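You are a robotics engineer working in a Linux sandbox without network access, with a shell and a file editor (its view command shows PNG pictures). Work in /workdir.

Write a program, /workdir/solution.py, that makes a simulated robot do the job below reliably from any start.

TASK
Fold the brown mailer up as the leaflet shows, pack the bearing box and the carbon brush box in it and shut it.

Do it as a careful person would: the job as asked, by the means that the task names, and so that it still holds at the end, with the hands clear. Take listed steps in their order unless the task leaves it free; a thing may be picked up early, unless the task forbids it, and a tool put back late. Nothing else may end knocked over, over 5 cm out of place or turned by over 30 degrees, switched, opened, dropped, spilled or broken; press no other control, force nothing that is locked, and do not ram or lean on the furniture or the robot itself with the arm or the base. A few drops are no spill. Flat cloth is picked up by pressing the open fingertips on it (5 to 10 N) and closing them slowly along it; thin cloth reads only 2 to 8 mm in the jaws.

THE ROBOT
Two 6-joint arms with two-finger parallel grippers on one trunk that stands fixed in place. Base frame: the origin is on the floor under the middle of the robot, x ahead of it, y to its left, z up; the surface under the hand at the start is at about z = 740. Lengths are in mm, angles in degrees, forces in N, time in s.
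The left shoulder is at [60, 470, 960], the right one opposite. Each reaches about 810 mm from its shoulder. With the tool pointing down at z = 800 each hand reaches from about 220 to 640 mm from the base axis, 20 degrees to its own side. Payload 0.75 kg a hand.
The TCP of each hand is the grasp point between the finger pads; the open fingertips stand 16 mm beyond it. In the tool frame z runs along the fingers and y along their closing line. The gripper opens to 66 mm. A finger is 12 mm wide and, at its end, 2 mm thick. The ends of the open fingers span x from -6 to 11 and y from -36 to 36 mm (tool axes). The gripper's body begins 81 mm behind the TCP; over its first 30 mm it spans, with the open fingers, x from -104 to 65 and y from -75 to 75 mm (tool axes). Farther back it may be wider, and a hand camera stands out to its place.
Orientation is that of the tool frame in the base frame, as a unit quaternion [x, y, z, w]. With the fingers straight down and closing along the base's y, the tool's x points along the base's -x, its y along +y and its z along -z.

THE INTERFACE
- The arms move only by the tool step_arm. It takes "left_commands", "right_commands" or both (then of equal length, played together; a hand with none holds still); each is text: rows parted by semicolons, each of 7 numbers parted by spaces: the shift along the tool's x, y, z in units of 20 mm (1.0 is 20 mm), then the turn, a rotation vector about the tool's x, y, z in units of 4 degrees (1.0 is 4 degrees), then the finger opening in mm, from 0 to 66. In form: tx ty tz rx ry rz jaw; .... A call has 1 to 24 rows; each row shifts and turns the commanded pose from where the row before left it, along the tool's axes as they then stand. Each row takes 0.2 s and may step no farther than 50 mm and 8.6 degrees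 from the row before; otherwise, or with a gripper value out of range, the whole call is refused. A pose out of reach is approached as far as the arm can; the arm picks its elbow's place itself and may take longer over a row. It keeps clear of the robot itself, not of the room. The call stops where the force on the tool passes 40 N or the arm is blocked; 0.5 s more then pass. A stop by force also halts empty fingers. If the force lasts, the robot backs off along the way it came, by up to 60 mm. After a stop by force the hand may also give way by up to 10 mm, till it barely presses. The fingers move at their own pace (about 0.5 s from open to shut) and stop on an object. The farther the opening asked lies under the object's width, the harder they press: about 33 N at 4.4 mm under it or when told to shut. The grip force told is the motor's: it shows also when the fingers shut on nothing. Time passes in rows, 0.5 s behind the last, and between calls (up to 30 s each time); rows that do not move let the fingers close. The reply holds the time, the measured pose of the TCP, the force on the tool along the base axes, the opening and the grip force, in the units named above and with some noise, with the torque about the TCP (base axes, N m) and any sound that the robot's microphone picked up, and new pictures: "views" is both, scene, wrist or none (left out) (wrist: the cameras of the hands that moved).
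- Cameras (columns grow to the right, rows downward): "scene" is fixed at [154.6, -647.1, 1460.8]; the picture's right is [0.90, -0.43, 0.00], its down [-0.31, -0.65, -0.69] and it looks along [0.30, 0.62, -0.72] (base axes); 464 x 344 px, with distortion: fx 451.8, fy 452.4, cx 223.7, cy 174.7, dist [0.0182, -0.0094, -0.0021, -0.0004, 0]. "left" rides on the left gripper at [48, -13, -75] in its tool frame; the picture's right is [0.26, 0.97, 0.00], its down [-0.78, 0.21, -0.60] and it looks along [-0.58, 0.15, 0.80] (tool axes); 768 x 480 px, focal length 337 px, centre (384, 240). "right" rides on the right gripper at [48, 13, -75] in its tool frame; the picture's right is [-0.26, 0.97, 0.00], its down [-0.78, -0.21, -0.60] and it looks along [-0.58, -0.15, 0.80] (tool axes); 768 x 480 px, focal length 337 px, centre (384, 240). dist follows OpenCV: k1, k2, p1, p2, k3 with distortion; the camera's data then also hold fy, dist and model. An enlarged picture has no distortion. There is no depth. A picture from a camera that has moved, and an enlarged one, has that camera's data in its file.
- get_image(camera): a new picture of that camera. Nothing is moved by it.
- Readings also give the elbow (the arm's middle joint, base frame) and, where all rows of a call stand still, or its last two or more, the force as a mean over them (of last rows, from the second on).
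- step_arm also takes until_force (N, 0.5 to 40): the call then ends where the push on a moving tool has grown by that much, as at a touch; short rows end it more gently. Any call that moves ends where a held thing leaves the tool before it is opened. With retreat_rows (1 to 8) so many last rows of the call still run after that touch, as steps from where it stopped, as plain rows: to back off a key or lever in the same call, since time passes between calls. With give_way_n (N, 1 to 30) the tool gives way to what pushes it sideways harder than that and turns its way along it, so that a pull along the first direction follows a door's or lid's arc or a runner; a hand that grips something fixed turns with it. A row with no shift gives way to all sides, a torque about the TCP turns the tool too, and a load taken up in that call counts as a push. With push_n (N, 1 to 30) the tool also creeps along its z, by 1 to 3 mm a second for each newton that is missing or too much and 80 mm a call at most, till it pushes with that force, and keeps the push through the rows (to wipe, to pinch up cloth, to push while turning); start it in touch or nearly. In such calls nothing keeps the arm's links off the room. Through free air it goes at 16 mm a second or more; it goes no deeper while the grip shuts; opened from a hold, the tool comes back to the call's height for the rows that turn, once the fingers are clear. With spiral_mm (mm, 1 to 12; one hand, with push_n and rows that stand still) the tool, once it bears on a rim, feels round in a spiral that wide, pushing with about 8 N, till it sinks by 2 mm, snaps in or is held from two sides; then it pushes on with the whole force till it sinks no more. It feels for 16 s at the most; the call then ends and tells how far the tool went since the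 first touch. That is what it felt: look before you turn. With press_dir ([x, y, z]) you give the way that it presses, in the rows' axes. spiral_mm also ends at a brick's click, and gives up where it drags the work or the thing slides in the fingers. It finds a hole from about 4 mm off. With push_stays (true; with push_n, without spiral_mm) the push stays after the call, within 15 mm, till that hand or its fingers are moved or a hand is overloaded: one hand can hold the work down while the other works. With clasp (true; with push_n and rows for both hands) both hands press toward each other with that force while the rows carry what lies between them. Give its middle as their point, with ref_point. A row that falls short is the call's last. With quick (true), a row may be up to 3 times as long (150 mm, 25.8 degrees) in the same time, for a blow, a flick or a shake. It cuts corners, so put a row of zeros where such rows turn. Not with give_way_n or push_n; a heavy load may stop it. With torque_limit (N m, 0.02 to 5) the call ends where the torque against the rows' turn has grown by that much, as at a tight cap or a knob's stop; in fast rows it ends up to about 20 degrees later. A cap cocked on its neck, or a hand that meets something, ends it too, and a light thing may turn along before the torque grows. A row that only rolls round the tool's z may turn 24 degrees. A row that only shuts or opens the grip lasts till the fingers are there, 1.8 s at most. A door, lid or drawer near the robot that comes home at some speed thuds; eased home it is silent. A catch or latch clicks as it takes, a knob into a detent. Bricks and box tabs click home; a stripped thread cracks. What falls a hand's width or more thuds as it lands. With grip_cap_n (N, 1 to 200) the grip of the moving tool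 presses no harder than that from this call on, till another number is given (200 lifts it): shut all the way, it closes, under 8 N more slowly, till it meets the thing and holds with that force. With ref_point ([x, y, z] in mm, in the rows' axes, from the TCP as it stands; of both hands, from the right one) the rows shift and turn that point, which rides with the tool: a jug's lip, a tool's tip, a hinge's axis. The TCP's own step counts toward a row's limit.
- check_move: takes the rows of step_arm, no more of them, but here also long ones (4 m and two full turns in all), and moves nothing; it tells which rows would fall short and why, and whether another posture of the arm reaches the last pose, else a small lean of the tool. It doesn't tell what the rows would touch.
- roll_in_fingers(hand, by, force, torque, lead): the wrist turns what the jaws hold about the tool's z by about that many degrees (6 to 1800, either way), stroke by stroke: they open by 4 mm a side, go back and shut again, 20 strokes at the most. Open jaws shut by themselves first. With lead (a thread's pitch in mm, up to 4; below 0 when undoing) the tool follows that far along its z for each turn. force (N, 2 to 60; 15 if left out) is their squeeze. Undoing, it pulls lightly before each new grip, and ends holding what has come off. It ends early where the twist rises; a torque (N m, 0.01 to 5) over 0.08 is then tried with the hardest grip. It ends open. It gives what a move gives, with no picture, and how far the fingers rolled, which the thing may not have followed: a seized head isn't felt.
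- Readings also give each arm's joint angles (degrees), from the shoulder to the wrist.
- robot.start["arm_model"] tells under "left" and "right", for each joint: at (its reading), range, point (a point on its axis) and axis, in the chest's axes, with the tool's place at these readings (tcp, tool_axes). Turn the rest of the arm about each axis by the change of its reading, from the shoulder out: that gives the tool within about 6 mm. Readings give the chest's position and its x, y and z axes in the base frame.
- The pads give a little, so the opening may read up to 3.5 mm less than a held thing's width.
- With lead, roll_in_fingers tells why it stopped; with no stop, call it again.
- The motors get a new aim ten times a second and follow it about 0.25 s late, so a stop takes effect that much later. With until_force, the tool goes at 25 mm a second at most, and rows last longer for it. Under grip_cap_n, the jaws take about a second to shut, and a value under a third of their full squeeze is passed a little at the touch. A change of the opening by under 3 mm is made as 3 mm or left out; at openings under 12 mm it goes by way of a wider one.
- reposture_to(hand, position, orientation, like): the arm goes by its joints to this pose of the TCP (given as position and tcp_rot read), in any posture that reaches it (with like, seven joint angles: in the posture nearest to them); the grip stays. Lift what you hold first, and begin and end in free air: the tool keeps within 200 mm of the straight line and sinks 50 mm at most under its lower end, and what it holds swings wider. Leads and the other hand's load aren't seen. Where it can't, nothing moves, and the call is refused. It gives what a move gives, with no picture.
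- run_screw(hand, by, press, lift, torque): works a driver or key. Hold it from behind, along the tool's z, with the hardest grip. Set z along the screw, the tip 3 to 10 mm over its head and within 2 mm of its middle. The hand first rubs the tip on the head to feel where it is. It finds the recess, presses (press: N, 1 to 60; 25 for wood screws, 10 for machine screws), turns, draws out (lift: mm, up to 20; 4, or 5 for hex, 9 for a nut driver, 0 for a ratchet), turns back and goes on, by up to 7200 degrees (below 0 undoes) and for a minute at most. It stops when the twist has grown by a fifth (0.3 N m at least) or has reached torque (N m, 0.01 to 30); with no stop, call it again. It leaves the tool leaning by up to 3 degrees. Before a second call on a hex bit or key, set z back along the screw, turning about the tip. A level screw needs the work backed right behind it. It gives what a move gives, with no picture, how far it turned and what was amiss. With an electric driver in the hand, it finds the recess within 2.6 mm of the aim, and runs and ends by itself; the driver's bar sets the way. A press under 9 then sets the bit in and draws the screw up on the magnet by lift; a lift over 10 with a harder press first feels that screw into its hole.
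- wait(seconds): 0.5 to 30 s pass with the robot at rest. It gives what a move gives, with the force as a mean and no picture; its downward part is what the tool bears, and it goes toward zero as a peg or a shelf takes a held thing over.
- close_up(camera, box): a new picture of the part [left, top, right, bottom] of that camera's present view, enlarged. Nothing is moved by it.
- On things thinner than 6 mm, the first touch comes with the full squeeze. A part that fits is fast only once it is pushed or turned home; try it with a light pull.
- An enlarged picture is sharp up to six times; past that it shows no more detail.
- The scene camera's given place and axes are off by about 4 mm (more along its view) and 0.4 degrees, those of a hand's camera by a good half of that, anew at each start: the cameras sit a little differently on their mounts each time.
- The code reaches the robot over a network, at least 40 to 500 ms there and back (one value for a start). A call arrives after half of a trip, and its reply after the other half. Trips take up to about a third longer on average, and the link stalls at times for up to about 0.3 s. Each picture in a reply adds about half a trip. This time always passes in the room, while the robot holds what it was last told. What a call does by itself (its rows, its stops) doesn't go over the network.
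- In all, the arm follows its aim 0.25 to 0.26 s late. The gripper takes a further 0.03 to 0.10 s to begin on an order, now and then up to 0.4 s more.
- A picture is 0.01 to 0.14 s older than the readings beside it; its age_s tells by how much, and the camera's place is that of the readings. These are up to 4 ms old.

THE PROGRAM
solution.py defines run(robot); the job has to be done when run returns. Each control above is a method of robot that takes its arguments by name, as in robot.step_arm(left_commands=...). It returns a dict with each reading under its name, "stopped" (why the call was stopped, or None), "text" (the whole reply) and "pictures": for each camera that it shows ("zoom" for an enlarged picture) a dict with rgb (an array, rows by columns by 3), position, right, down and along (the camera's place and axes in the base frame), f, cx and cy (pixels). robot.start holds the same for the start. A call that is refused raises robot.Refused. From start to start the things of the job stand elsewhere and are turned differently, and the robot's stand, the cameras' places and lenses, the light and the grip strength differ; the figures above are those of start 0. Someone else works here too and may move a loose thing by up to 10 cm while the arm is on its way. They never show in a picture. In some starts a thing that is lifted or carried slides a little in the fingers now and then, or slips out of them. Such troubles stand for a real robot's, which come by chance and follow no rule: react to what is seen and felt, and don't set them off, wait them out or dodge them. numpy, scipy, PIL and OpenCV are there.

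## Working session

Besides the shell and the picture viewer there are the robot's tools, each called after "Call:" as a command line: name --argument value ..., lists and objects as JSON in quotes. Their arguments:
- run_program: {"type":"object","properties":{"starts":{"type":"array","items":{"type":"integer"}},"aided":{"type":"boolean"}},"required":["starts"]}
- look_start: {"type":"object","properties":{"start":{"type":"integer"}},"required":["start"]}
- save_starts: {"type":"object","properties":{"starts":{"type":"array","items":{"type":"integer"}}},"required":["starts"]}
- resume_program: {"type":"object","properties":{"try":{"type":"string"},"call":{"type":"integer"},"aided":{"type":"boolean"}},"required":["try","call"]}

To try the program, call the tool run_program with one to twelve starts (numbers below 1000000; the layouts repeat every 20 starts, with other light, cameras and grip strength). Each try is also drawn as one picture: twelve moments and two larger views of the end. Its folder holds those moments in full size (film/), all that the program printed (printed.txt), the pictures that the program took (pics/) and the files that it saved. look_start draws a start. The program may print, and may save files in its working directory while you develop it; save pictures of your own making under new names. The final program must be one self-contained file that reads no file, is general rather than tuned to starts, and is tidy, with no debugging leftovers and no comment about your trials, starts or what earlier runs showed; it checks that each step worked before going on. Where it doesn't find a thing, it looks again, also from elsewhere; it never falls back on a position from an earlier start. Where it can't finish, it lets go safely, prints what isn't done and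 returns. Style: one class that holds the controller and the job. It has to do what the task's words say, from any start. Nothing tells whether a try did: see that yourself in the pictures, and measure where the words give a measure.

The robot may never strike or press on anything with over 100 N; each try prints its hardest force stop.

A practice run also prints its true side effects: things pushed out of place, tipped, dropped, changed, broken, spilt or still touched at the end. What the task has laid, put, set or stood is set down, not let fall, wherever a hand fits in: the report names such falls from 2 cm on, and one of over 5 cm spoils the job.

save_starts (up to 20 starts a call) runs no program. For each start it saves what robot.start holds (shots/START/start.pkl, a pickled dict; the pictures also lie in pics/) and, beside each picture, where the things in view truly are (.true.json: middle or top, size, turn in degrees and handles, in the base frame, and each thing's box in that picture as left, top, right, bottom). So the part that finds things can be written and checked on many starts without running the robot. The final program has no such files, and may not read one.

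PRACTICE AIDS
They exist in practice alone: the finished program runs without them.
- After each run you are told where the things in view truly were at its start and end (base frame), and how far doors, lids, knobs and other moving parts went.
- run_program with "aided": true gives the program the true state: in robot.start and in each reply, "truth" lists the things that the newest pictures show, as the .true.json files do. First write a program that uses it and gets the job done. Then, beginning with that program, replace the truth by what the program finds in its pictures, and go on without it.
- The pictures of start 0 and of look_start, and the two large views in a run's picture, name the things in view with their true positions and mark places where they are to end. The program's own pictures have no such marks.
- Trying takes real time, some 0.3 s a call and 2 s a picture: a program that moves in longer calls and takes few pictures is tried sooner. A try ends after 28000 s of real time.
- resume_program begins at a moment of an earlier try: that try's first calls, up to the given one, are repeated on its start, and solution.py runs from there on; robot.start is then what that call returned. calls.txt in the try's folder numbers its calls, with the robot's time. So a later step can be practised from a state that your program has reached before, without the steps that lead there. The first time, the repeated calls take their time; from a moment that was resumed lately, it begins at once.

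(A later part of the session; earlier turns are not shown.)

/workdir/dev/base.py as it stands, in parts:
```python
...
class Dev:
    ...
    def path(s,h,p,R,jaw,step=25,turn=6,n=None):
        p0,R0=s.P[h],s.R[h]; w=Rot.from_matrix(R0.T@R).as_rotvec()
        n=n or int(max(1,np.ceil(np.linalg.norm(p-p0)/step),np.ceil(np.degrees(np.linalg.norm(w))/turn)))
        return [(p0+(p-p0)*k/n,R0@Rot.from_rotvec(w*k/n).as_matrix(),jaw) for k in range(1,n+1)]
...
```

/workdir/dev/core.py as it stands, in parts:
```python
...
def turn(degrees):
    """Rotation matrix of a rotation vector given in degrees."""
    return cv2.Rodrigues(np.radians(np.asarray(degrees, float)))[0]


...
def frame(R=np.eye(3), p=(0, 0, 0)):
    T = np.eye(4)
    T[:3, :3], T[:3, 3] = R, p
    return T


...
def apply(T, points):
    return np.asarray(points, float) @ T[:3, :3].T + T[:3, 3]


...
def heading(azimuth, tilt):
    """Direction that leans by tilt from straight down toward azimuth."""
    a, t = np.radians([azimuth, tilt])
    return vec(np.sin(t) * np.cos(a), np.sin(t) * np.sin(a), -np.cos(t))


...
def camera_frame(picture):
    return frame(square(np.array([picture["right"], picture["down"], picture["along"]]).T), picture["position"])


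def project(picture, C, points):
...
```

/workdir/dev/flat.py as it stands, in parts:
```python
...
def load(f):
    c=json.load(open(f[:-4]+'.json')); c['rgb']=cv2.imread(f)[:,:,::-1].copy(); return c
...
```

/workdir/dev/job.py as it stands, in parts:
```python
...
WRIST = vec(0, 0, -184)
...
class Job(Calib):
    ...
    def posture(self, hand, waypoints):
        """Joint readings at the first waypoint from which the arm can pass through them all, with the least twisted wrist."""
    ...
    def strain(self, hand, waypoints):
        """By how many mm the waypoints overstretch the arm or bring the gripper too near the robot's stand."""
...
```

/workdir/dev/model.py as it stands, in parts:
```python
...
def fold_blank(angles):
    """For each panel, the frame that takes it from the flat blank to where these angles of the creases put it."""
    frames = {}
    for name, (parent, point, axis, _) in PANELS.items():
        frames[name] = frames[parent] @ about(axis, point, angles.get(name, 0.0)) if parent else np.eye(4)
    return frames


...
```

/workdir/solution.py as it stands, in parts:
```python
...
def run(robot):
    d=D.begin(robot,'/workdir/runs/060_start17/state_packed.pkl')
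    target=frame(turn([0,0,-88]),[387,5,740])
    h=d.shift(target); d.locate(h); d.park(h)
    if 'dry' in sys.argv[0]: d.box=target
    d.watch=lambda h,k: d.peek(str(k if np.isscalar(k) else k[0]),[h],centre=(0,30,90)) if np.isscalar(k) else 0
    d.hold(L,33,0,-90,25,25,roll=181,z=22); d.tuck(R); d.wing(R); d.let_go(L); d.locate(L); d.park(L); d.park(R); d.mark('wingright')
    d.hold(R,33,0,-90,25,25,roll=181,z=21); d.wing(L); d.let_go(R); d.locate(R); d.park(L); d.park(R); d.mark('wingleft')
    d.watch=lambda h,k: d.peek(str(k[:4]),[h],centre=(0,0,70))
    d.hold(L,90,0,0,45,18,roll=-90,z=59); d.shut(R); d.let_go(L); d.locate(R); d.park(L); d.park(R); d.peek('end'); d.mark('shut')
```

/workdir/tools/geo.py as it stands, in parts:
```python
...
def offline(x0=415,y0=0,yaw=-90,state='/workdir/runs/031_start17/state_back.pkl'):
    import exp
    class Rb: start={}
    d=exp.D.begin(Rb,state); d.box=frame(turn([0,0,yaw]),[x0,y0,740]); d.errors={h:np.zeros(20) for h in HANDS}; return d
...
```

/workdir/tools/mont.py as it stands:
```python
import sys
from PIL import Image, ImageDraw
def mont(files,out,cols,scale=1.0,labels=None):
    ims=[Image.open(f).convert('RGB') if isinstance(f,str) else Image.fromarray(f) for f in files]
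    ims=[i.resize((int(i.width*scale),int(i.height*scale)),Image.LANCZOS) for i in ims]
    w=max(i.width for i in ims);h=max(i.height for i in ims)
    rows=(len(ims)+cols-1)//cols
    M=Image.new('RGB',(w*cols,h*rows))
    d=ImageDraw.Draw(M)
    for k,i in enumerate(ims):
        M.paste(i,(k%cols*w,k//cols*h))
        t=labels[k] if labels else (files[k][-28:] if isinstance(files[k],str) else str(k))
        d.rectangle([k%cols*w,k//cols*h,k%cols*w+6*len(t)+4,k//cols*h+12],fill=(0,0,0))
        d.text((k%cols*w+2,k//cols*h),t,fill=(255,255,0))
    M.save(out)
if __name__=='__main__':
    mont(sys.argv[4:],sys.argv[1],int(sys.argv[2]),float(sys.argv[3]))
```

View /workdir/view/m.png

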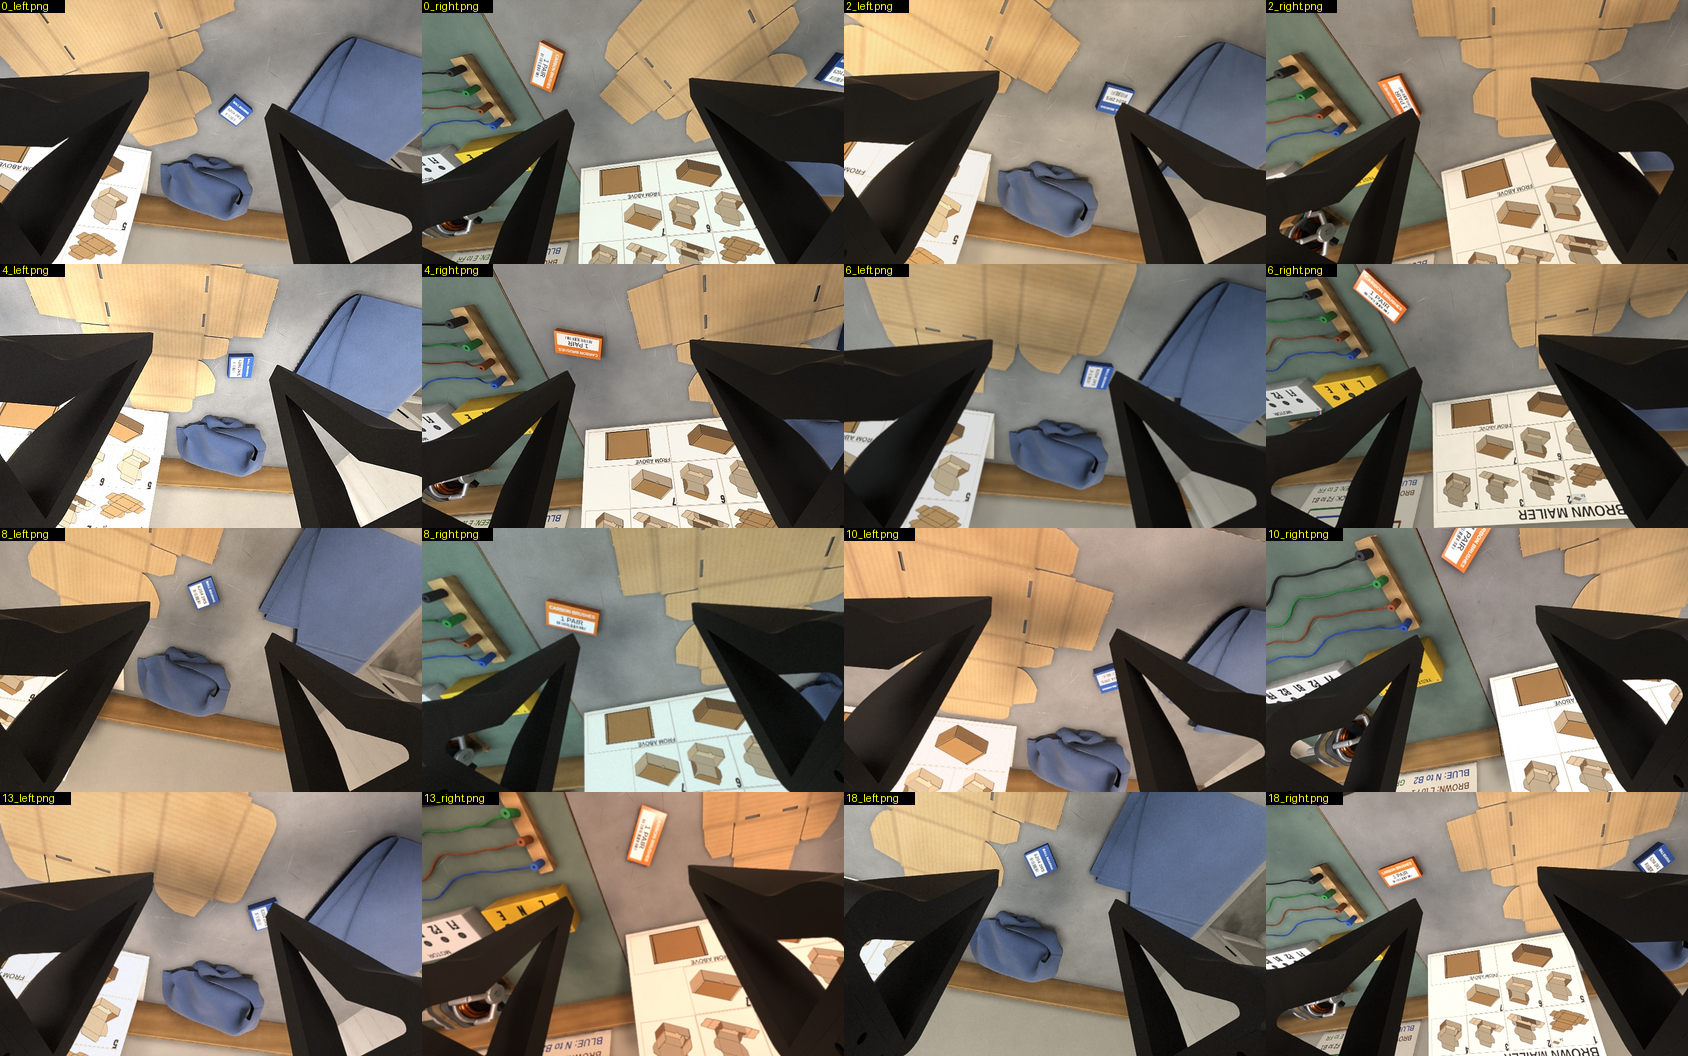

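```bash
cd /workdir && cat tools/env.py; cat tools/rect.py | head -30
```

```text
import sys; sys.path[:0]=['dev','tools']
from core import *; from flat import load; from mont import mont
ims=[]
for i in (4,13,7,8,11,10):
    c=load(f'shots/{i}/pics/000_scene.png'); C=camera_frame(c); I=cv2.resize((255*(c['rgb']/255.)**.7).astype(np.uint8),None,fx=1.4,fy=1.4,interpolation=cv2.INTER_CUBIC)
    for x,z,col in ((178,833,(255,0,0)),(197,740,(0,255,0)),(620,740,(0,0,255))):
        for y in range(-700,701,25):
            u=project(c,C,[x,y,z])*1.4
            if abs(u).max()<2000: cv2.circle(I,(int(u[0]),int(u[1])),2 if y%100==0 else 1,col,-1)
    ims.append(I)
mont(ims,'view/m.png',3,1)
import json,numpy as np,cv2
def load(f):
    c=json.load(open(f[:-4]+'.json')); c['rgb']=cv2.imread(f)[:,:,::-1].copy(); return c
def proj(c,P):
    d=P-np.array(c['position']); z=d@np.array(c['along'])
    x=d@np.array(c['right'])/z; y=d@np.array(c['down'])/z
    if c.get('dist'):
        k1,k2,p1,p2,k3=c['dist']; r2=x*x+y*y; s=1+k1*r2+k2*r2*r2+k3*r2**3
        x,y=x*s+2*p1*x*y+p2*(r2+2*x*x), y*s+p1*(r2+2*y*y)+2*p2*x*y
    return np.stack([c['cx']+c['f']*x,c['cy']+c.get('fy',c['f'])*y],-1)
if __name__=='__main__':
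    S=3.5
    X,Y=np.meshgrid(np.arange(-230,230,1/S),np.arange(290,-130,-1/S))
    y=np.radians(-3.1)
    P=np.stack([361+X*np.cos(y)-Y*np.sin(y),-115+X*np.sin(y)+Y*np.cos(y),743+0*X],-1)
    out=np.zeros(X.shape+(3,),np.uint8)
    for k in range(8,14):
        c=load(f'runs/003_start13/pics/{k:03d}_zoom.png')
        uv=proj(c,P).astype(np.float32)
        im=cv2.remap(c['rgb'],uv[...,0],uv[...,1],cv2.INTER_CUBIC)
        m=(uv[...,0]>2)&(uv[...,0]<461)&(uv[...,1]>2)&(uv[...,1]<345)
        out[m]=im[m]
    np.save('view/rect.npy',out)
    for v in range(-220,230,20):
        u=int((v+230)*S); cv2.line(out,(u,0),(u,12),(0,0,255),1); cv2.putText(out,str(v),(u-12,25),0,.4,(0,0,255))
    for v in range(-120,290,20):
        u=int((290-v)*S); cv2.line(out,(0,u),(12,u),(0,0,255),1); cv2.putText(out,str(v),(14,u+4),0,.4,(0,0,255))
    cv2.imwrite('view/m.png',out[:,:,::-1])
```

```bash
cd /workdir && cat > tools/top.py <<'EOF'
import sys; sys.path[:0]=['dev','tools']
from core import *; from flat import load; from mont import mont
ims=[];L=[int(a) for a in sys.argv[1:]]
for i in L:
    c=load(f'shots/{i}/pics/000_scene.png'); C=camera_frame(c); S=.55
    Y,X=np.meshgrid(np.arange(750,-750,-1/S),np.arange(820,160,-1/S)); P=np.stack([X,Y,0*X+742],-1)
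    uv=project(c,C,P).astype(np.float32); I=cv2.remap((255*(c['rgb']/255.)**.75).astype(np.uint8),uv[...,0],uv[...,1],cv2.INTER_CUBIC)
    for y in range(-700,701,100):
        cv2.putText(I,str(y),(int((750-y)*S)-12,I.shape[0]-4),0,.35,(255,0,0))
        for x in range(200,801,100): cv2.circle(I,(int((750-y)*S),int((820-x)*S)),2 if y else 3,(255,0,0),-1)
    ims.append(I)
mont(ims,'view/m.png',2,1,[str(i) for i in L])
EOF
python tools/top.py 18 8 10 2 3 6 13 4
```

```text
(no output)
```

View /workdir/view/m.png

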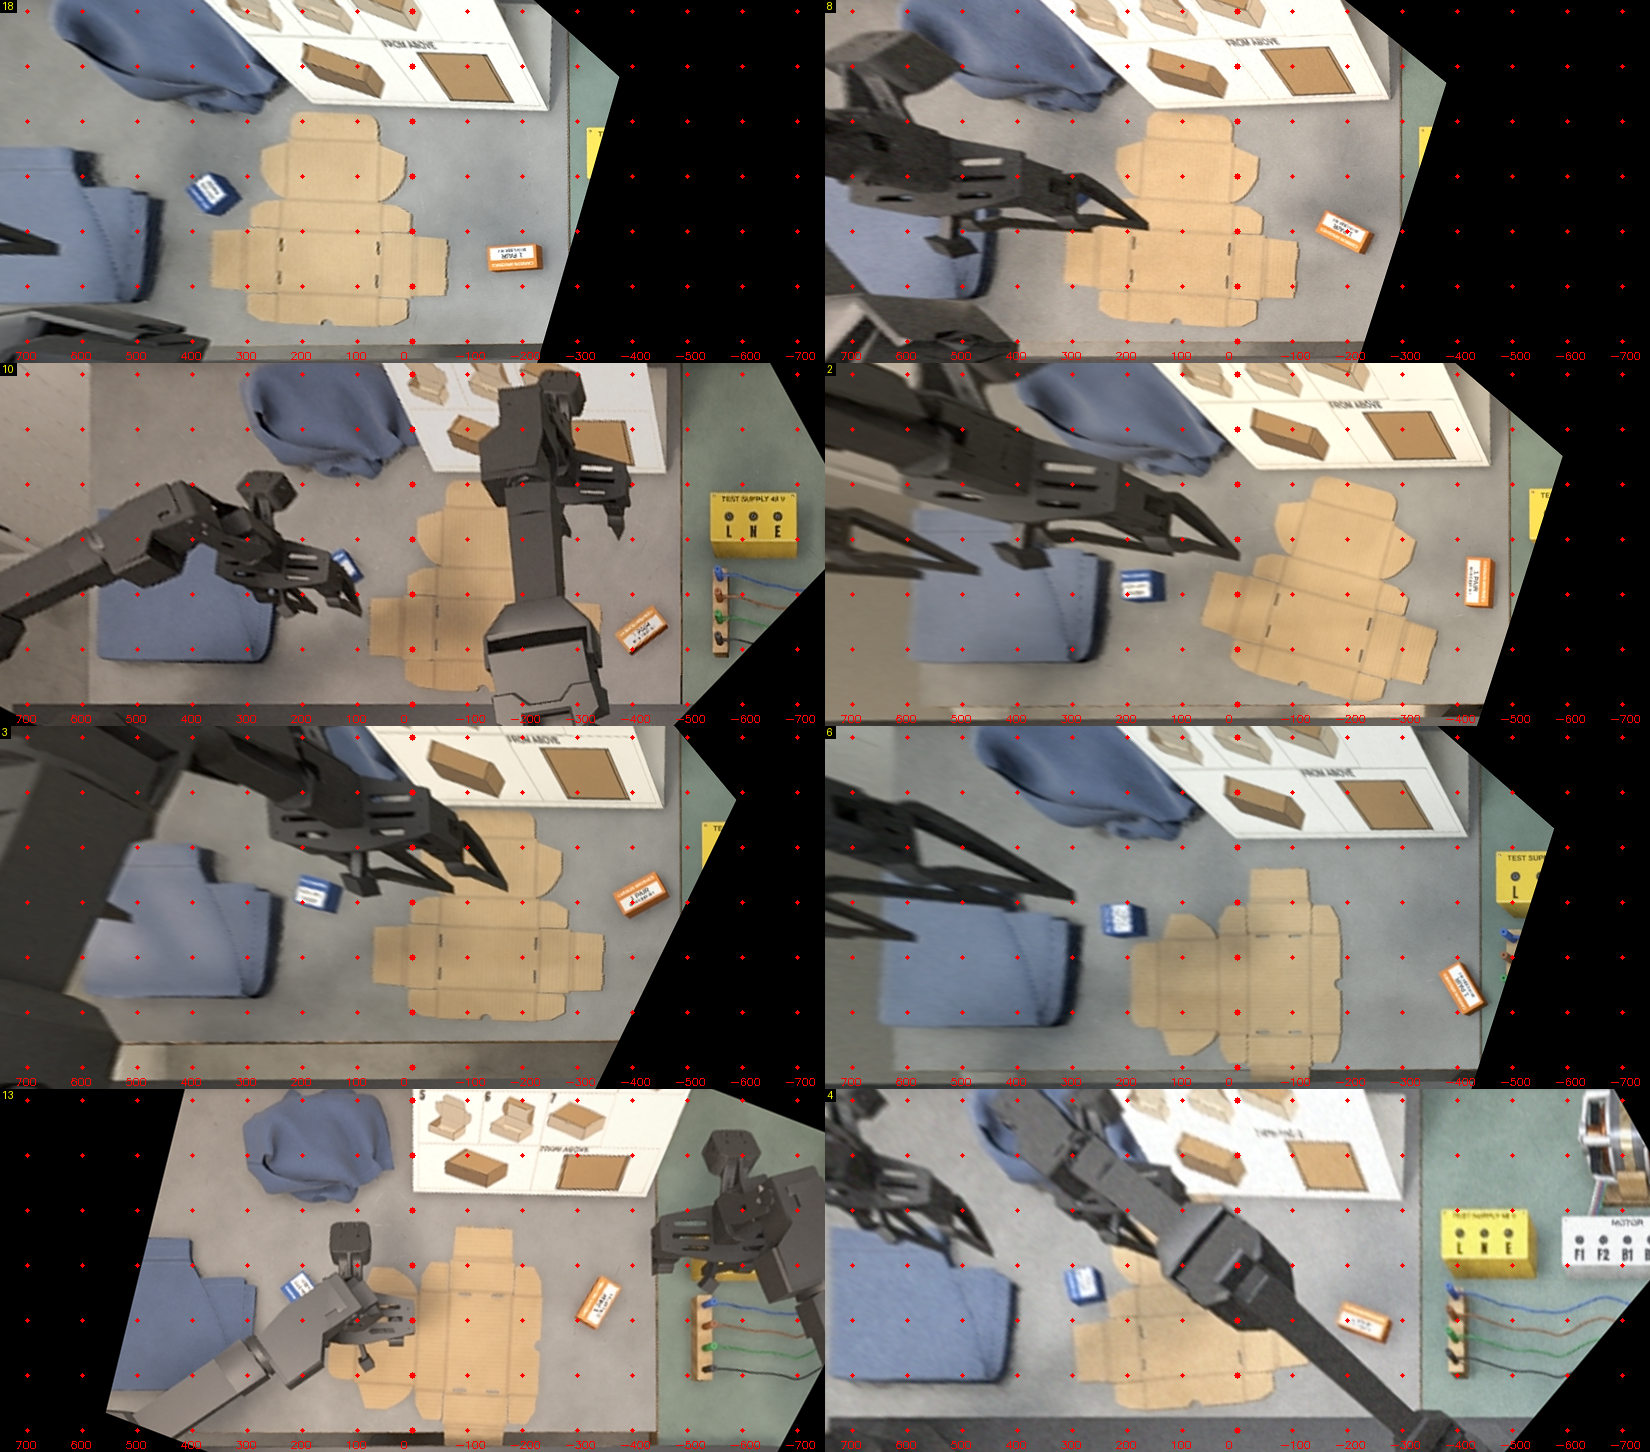

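```bash
cd /workdir && ls runs/043_start17/my runs/054_start17/my | tr '\n' ' '; python - <<'EOF'
import sys,glob; sys.path.insert(0,'tools')
from mont import mont
fs=sorted(glob.glob('runs/043_start17/my/*.png'))[-4:]+sorted(glob.glob('runs/054_start17/my/*.png'))[:5]
mont(fs,'view/m.png',3,0.75,[f[5:8]+f[-15:] for f in fs])
EOF
```

```text
runs/043_start17/my: 0061_left.pkl 0061_left.png 0083_left.pkl 0083_left.png 0096_left.pkl 0096_left.png 0122_left.pkl 0122_left.png 0148_right.pkl 0148_right.png 0170_left.pkl 0170_left.png 0182_left.pkl 0182_left.png 0207_left.pkl 0207_left.png  runs/054_start17/my: 0223_zoom.pkl 0223_zoom.png 0225_zoom.pkl 0225_zoom.png 0227_zoom.pkl 0227_zoom.png 0229_zoom.pkl 0229_zoom.png 0237_right.pkl 0237_right.png 0267_zoom.pkl 0267_zoom.png 0275_left.pkl 0275_left.png 0288_right.pkl 0288_right.png 0298_zoom.pkl 0298_zoom.png 0302_zoom.pkl 0302_zoom.png 0305_zoom.pkl 0305_zoom.png 0310_zoom.pkl 0310_zoom.png 0314_zoom.pkl 0314_zoom.png 0317_zoom.pkl 0317_zoom.png 0321_left.pkl 0321_left.png 0333_zoom.pkl 0333_zoom.png 0337_zoom.pkl 0337_zoom.png 0340_zoom.pkl 0340_zoom.png 0345_zoom.pkl 0345_zoom.png 0349_zoom.pkl 0349_zoom.png 0352_zoom.pkl 0352_zoom.png 0356_right.pkl 0356_right.png 
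```

View /workdir/view/m.png

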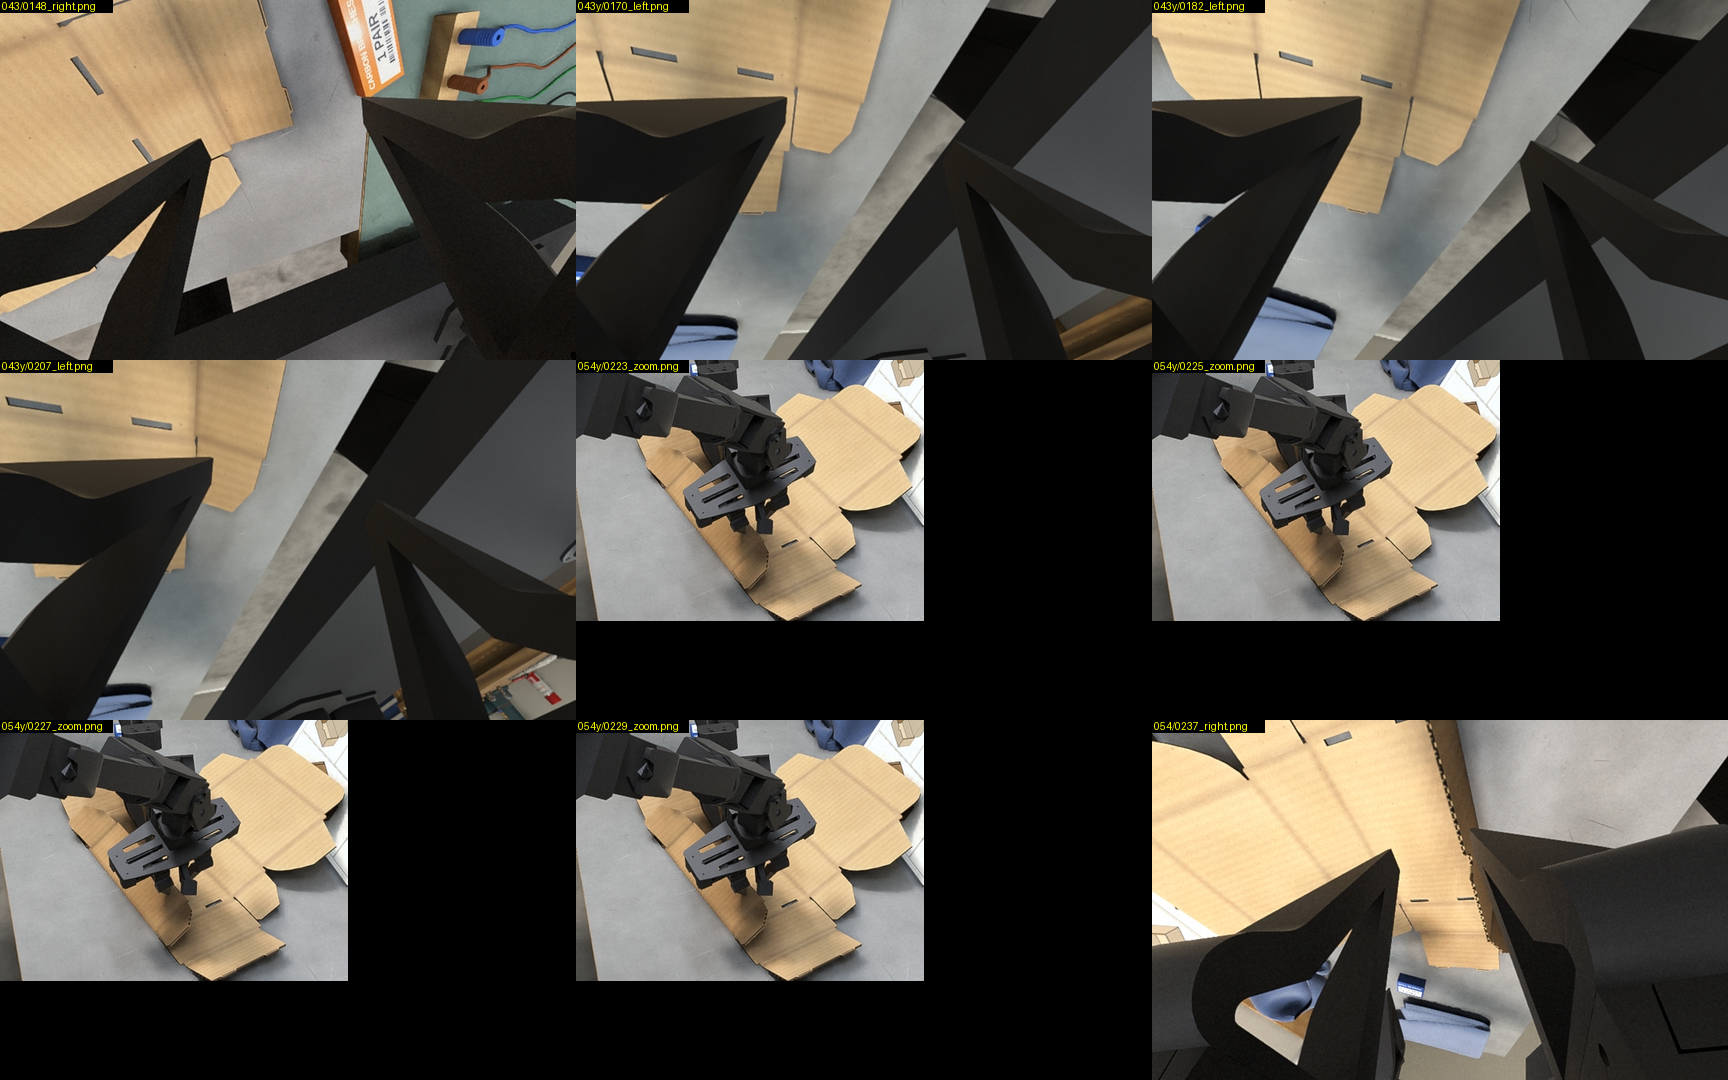

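```bash
cd /workdir
cat > /tmp/a.py <<'EOF'
import sys,json,glob; sys.path[:0]=['/workdir/dev','/workdir/tools']
from model import *; from flat import load
np.set_printoptions(suppress=True,precision=2,linewidth=200)
for s in range(20):
    out=f'{s:2d}'
    for cam in('left','right','scene'):
        c=load(f'shots/{s}/pics/000_{cam}.png'); C=camera_frame(c); I=cv2.GaussianBlur(c['rgb'].astype(np.float32),(0,0),1.5)
        G=np.array([(x,y,740) for x in range(240,600,6) for y in range(-260,240,6)]); u=project(c,C,G); ok=(u>0).all(1)&(u<(I.shape[1]-1,I.shape[0]-1)).all(1)
        p=I[u[ok,1].astype(int),u[ok,0].astype(int)]; V=p.max(1); p=p[V>.45*np.percentile(V,90)]
        F=np.log((p[:,0]+5)/(p[:,2]+5)); t=np.percentile(F,[10,90]).mean()
        for _ in range(5): t=(np.median(F[F<t])+np.median(F[F>t]))/2
        b=np.median(p[F<t],0); k=np.median(p[F>t],0)
        out+=f' | {cam[0]} bench{b.astype(int)} card{k.astype(int)} dRB{np.log(k[0]/k[2]*b[2]/b[0]):.2f} {(F>t).mean():.2f}'
    print(out)
EOF
python /tmp/a.py
```

```text
 0 | l bench[160 156 151] card[220 182 133] dRB0.44 0.65 | r bench[142 141 134] card[195 161 115] dRB0.47 0.60 | s bench[147 140 130] card[197 159 110] dRB0.46 0.60
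 1 | l bench[139 141 136] card[198 166 119] dRB0.49 0.66 | r bench[155 144 133] card[221 172 118] dRB0.48 0.62 | s bench[147 143 132] card[208 169 118] dRB0.46 0.62
 2 | l bench[168 156 139] card[233 189 126] dRB0.43 0.33 | r bench[121 112 102] card[200 155 102] dRB0.50 0.70 | s bench[132 123 108] card[204 159 104] dRB0.47 0.57
 3 | l bench[160 151 142] card[224 177 122] dRB0.49 0.40 | r bench[225 181 130] card[238 190 131] dRB0.05 0.56 | s bench[110 105  95] card[165 132  89] dRB0.47 0.50
 4 | l bench[199 197 193] card[248 208 154] dRB0.44 0.79 | r bench[147 142 137] card[183 146 103] dRB0.51 0.45 | s bench[166 163 161] card[201 168 124] dRB0.45 0.53
 5 | l bench[147 132 120] card[192 146  99] dRB0.46 0.68 | r bench[149 142 134] card[187 148 103] dRB0.49 0.63 | s bench[165 154 143] card[212 166 115] dRB0.47 0.59
 6 | l bench[136 138 134] card[170 142 101] dRB0.51 0.52 | r bench[134 132 125] card[173 140  98] dRB0.49 0.49 | s bench[122 126 123] card[160 137 100] dRB0.48 0.54
 7 | l bench[190 175 162] card[250 195 135] dRB0.45 0.54 | r bench[160 146 133] card[207 157 104] dRB0.50 0.59 | s bench[194 177 162] card[251 201 139] dRB0.41 0.63
 8 | l bench[173 160 145] card[234 187 128] dRB0.43 0.69 | r bench[132 140 138] card[183 161 117] dRB0.49 0.41 | s bench[157 146 134] card[227 176 121] dRB0.47 0.56
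 9 | l bench[146 146 139] card[191 158 111] dRB0.50 0.59 | r bench[112 114 112] card[146 122  87] dRB0.51 0.60 | s bench[142 140 135] card[190 157 112] dRB0.47 0.55
10 | l bench[181 163 151] card[224 170 116] dRB0.47 0.52 | r bench[204 163 119] card[211 167 117] dRB0.05 0.56 | s bench[123 111 101] card[156 117  78] dRB0.49 0.44
11 | l bench[151 148 147] card[213 174 129] dRB0.47 0.57 | r bench[127 122 121] card[175 141 103] dRB0.48 0.58 | s bench[143 140 137] card[203 166 119] dRB0.49 0.59
12 | l bench[185 167 147] card[235 183 120] dRB0.44 0.70 | r bench[137 133 120] card[188 151  99] dRB0.50 0.40 | s bench[195 177 158] card[240 188 124] dRB0.44 0.49
13 | l bench[173 160 153] card[226 181 128] dRB0.45 0.53 | r bench[163 132 112] card[229 156  98] dRB0.47 0.69 | s bench[155 142 128] card[212 163 111] dRB0.45 0.52
14 | l bench[166 159 151] card[202 166 118] dRB0.44 0.53 | r bench[142 133 124] card[192 150 103] dRB0.49 0.76 | s bench[145 139 133] card[193 156 111] dRB0.47 0.59
15 | l bench[123 108  94] card[175 128  80] dRB0.52 0.63 | r bench[116 105  93] card[171 128  81] dRB0.51 0.55 | s bench[156 140 123] card[210 158 103] dRB0.48 0.62
16 | l bench[157 150 145] card[211 168 120] dRB0.48 0.65 | r bench[105 101  99] card[143 113  82] dRB0.50 0.60 | s bench[118 111 107] card[159 124  89] dRB0.49 0.58
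17 | l bench[165 168 166] card[228 209 161] dRB0.35 0.60 | r bench[140 138 137] card[198 162 119] dRB0.48 0.55 | s bench[139 138 138] card[196 163 121] dRB0.47 0.61
18 | l bench[173 172 166] card[230 197 143] dRB0.43 0.73 | r bench[161 153 146] card[228 180 127] dRB0.49 0.44 | s bench[146 148 145] card[205 172 125] dRB0.49 0.50
19 | l bench[160 150 137] card[212 170 116] dRB0.44 0.71 | r bench[149 137 124] card[214 164 109] dRB0.49 0.59 | s bench[144 131 116] card[195 148  97] dRB0.48 0.60
```

```bash
cd /workdir && python - <<'EOF'
import sys,glob; sys.path.insert(0,'tools')
from mont import mont
fs=[f for r in ('056','057','058','059','060','063') for f in sorted(glob.glob(f'runs/{r}_start17/my/*t.png'))]
print(len(fs))
mont(fs[:20],'view/m.png',4,0.55,[f[5:8]+f[-15:] for f in fs])
EOF
```

```text
16
```

View /workdir/view/m.png

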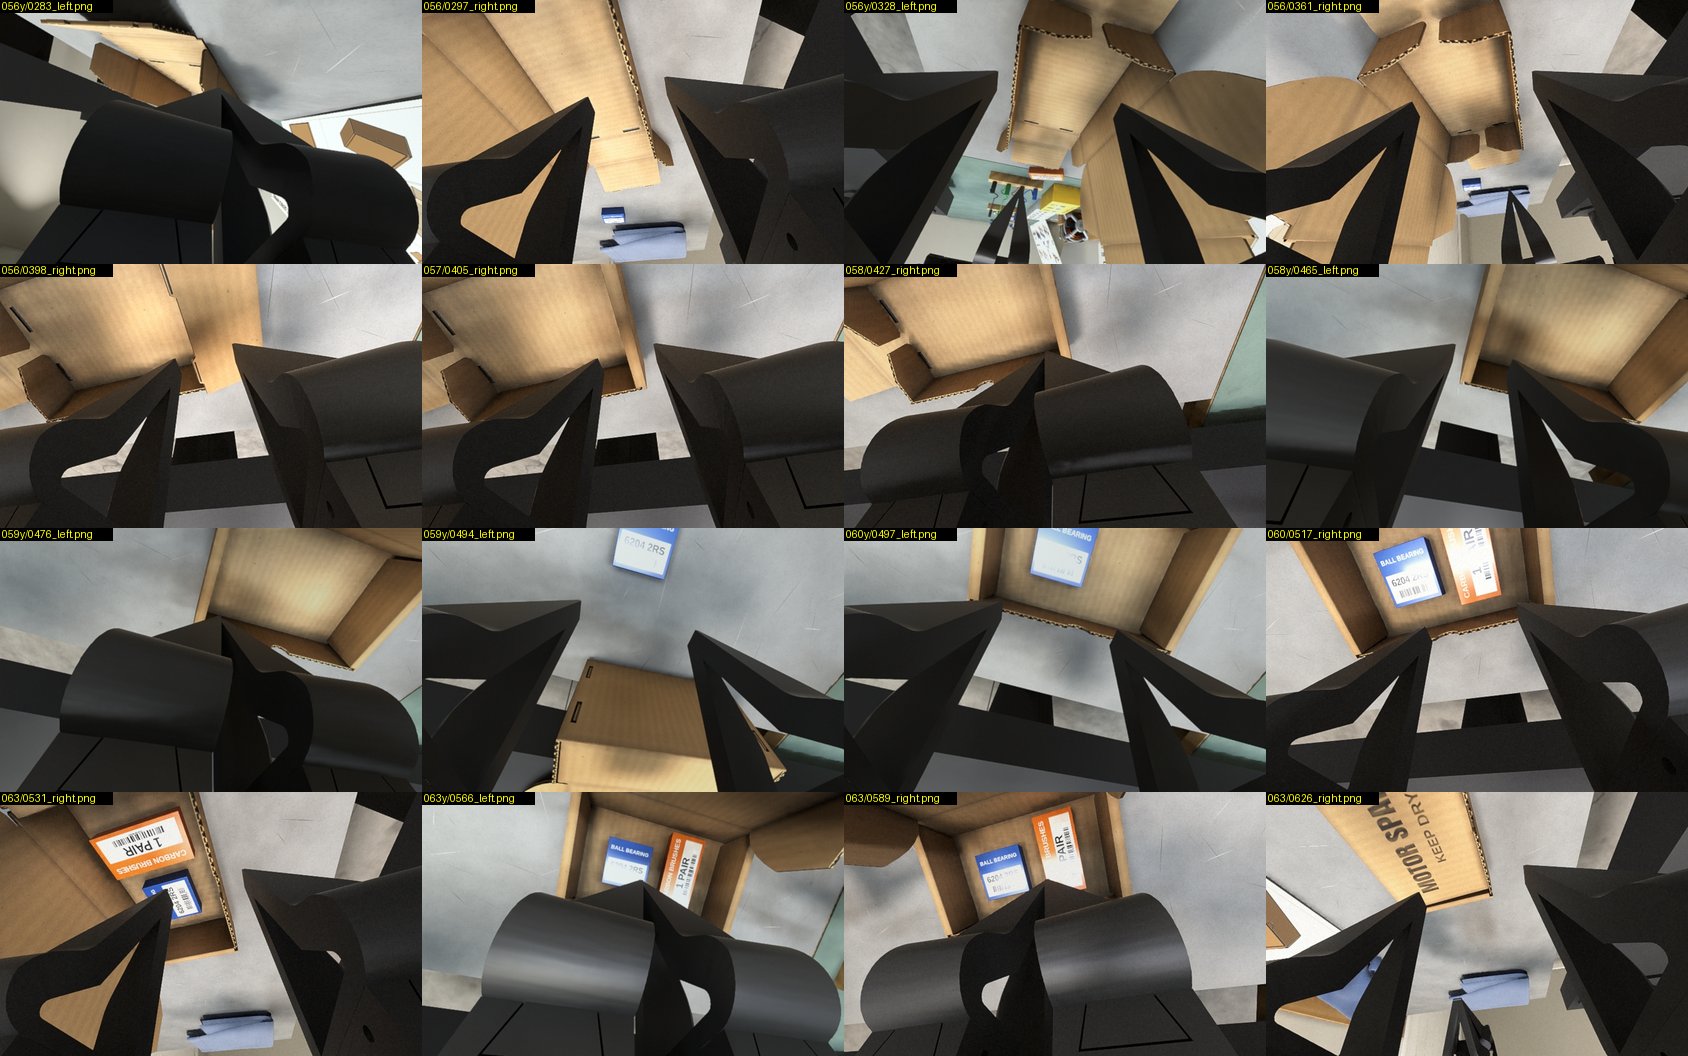

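```bash
cd /workdir && cat > /tmp/a.py <<'EOF'
import sys; sys.path[:0]=['/workdir/dev','/workdir/tools']
from geo import *; from flat import load; from mont import mont
d=offline(387,0,-88,'/workdir/runs/060_start17/state_packed.pkl')
fing={h:cv2.GaussianBlur(np.max([load(f'shots/{s}/pics/000_{h}.png')['rgb'].max(2) for s in (0,2,4,6,8,13)],0),(0,0),2)<75 for h in HANDS}
def both(**k): return {f'{h} {n.replace("_"," ")}':v for h in HANDS for n,v in k.items()}
states=[(-78,dict(back=24,front=25,**both(inner=24))),(-78,dict(back=85,front=88,**both(inner=24))),(-88,dict(back=90,front=90,tuck=55,**both(inner=90,top=90,outer=90,front_ear=90,back_ear=90,wing=87)))]
def survey(h,x,y,z,az,tilt):
    s=SIDE[h]; m=vec(1,-s,1); zz=m*heading(az,tilt); return frame(aim(zz,x=EZ),m*vec(x,y,z))
ims=[]
for h,args in(('left',(320,250,1000,-80,60)),('left',(300,230,1040,-72,54)),('right',(300,230,1040,-72,54)),('left',(250,120,1030,-45,42))):
    T=survey(h,*args); q=d.posture(h,[(T,0,0)]); C=d.eye(h,q); print(h,args,q.round(),C[:3,3],apply(T,WRIST),d.strain(h,[(T,0,0)]))
    for yaw,a in states:
        B=frame(turn([0,0,yaw]),[387,0,740]); I=np.full((480,768,3),200,np.uint8)
        for n,G in fold_blank(a).items():
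            u=project(dict(f=337,cx=384,cy=240),C,apply(B@G,PANELS[n][3])).astype(np.int32); cv2.fillPoly(I,[u],(120,180,220))
        for n,G in fold_blank(a).items():
            u=project(dict(f=337,cx=384,cy=240),C,apply(B@G,PANELS[n][3])).astype(np.int32); cv2.polylines(I,[u],True,(0,60,120))
        I[fing[h]]//=3; ims.append(I)
mont(ims,'view/m.png',3,.6)
EOF
python /tmp/a.py
```

```text
left (320, 250, 1000, -80, 60) [ 12. -14. 138.  74.  57.  67.] [ 325.5  292.3 1078.5] [ 292.3  406.9 1092. ] -95.3090023534362
left (300, 230, 1040, -72, 54) [ 24. -25. 135.  58.  45.  99.] [ 302.2  264.7 1122.3] [ 254.   371.6 1148.2] -150.20002312695624
right (300, 230, 1040, -72, 54) [ 24. -25. 135.  58.  45.  99.] [ 302.2 -264.7 1122.3] [ 254.  -371.6 1148.2] -150.20002312695624
left (250, 120, 1030, -45, 42) [  70.  -14.  121.  -28.   37. -139.] [ 248.8  139.3 1117.2] [ 162.9  207.1 1166.7] -171.15505721905242
```

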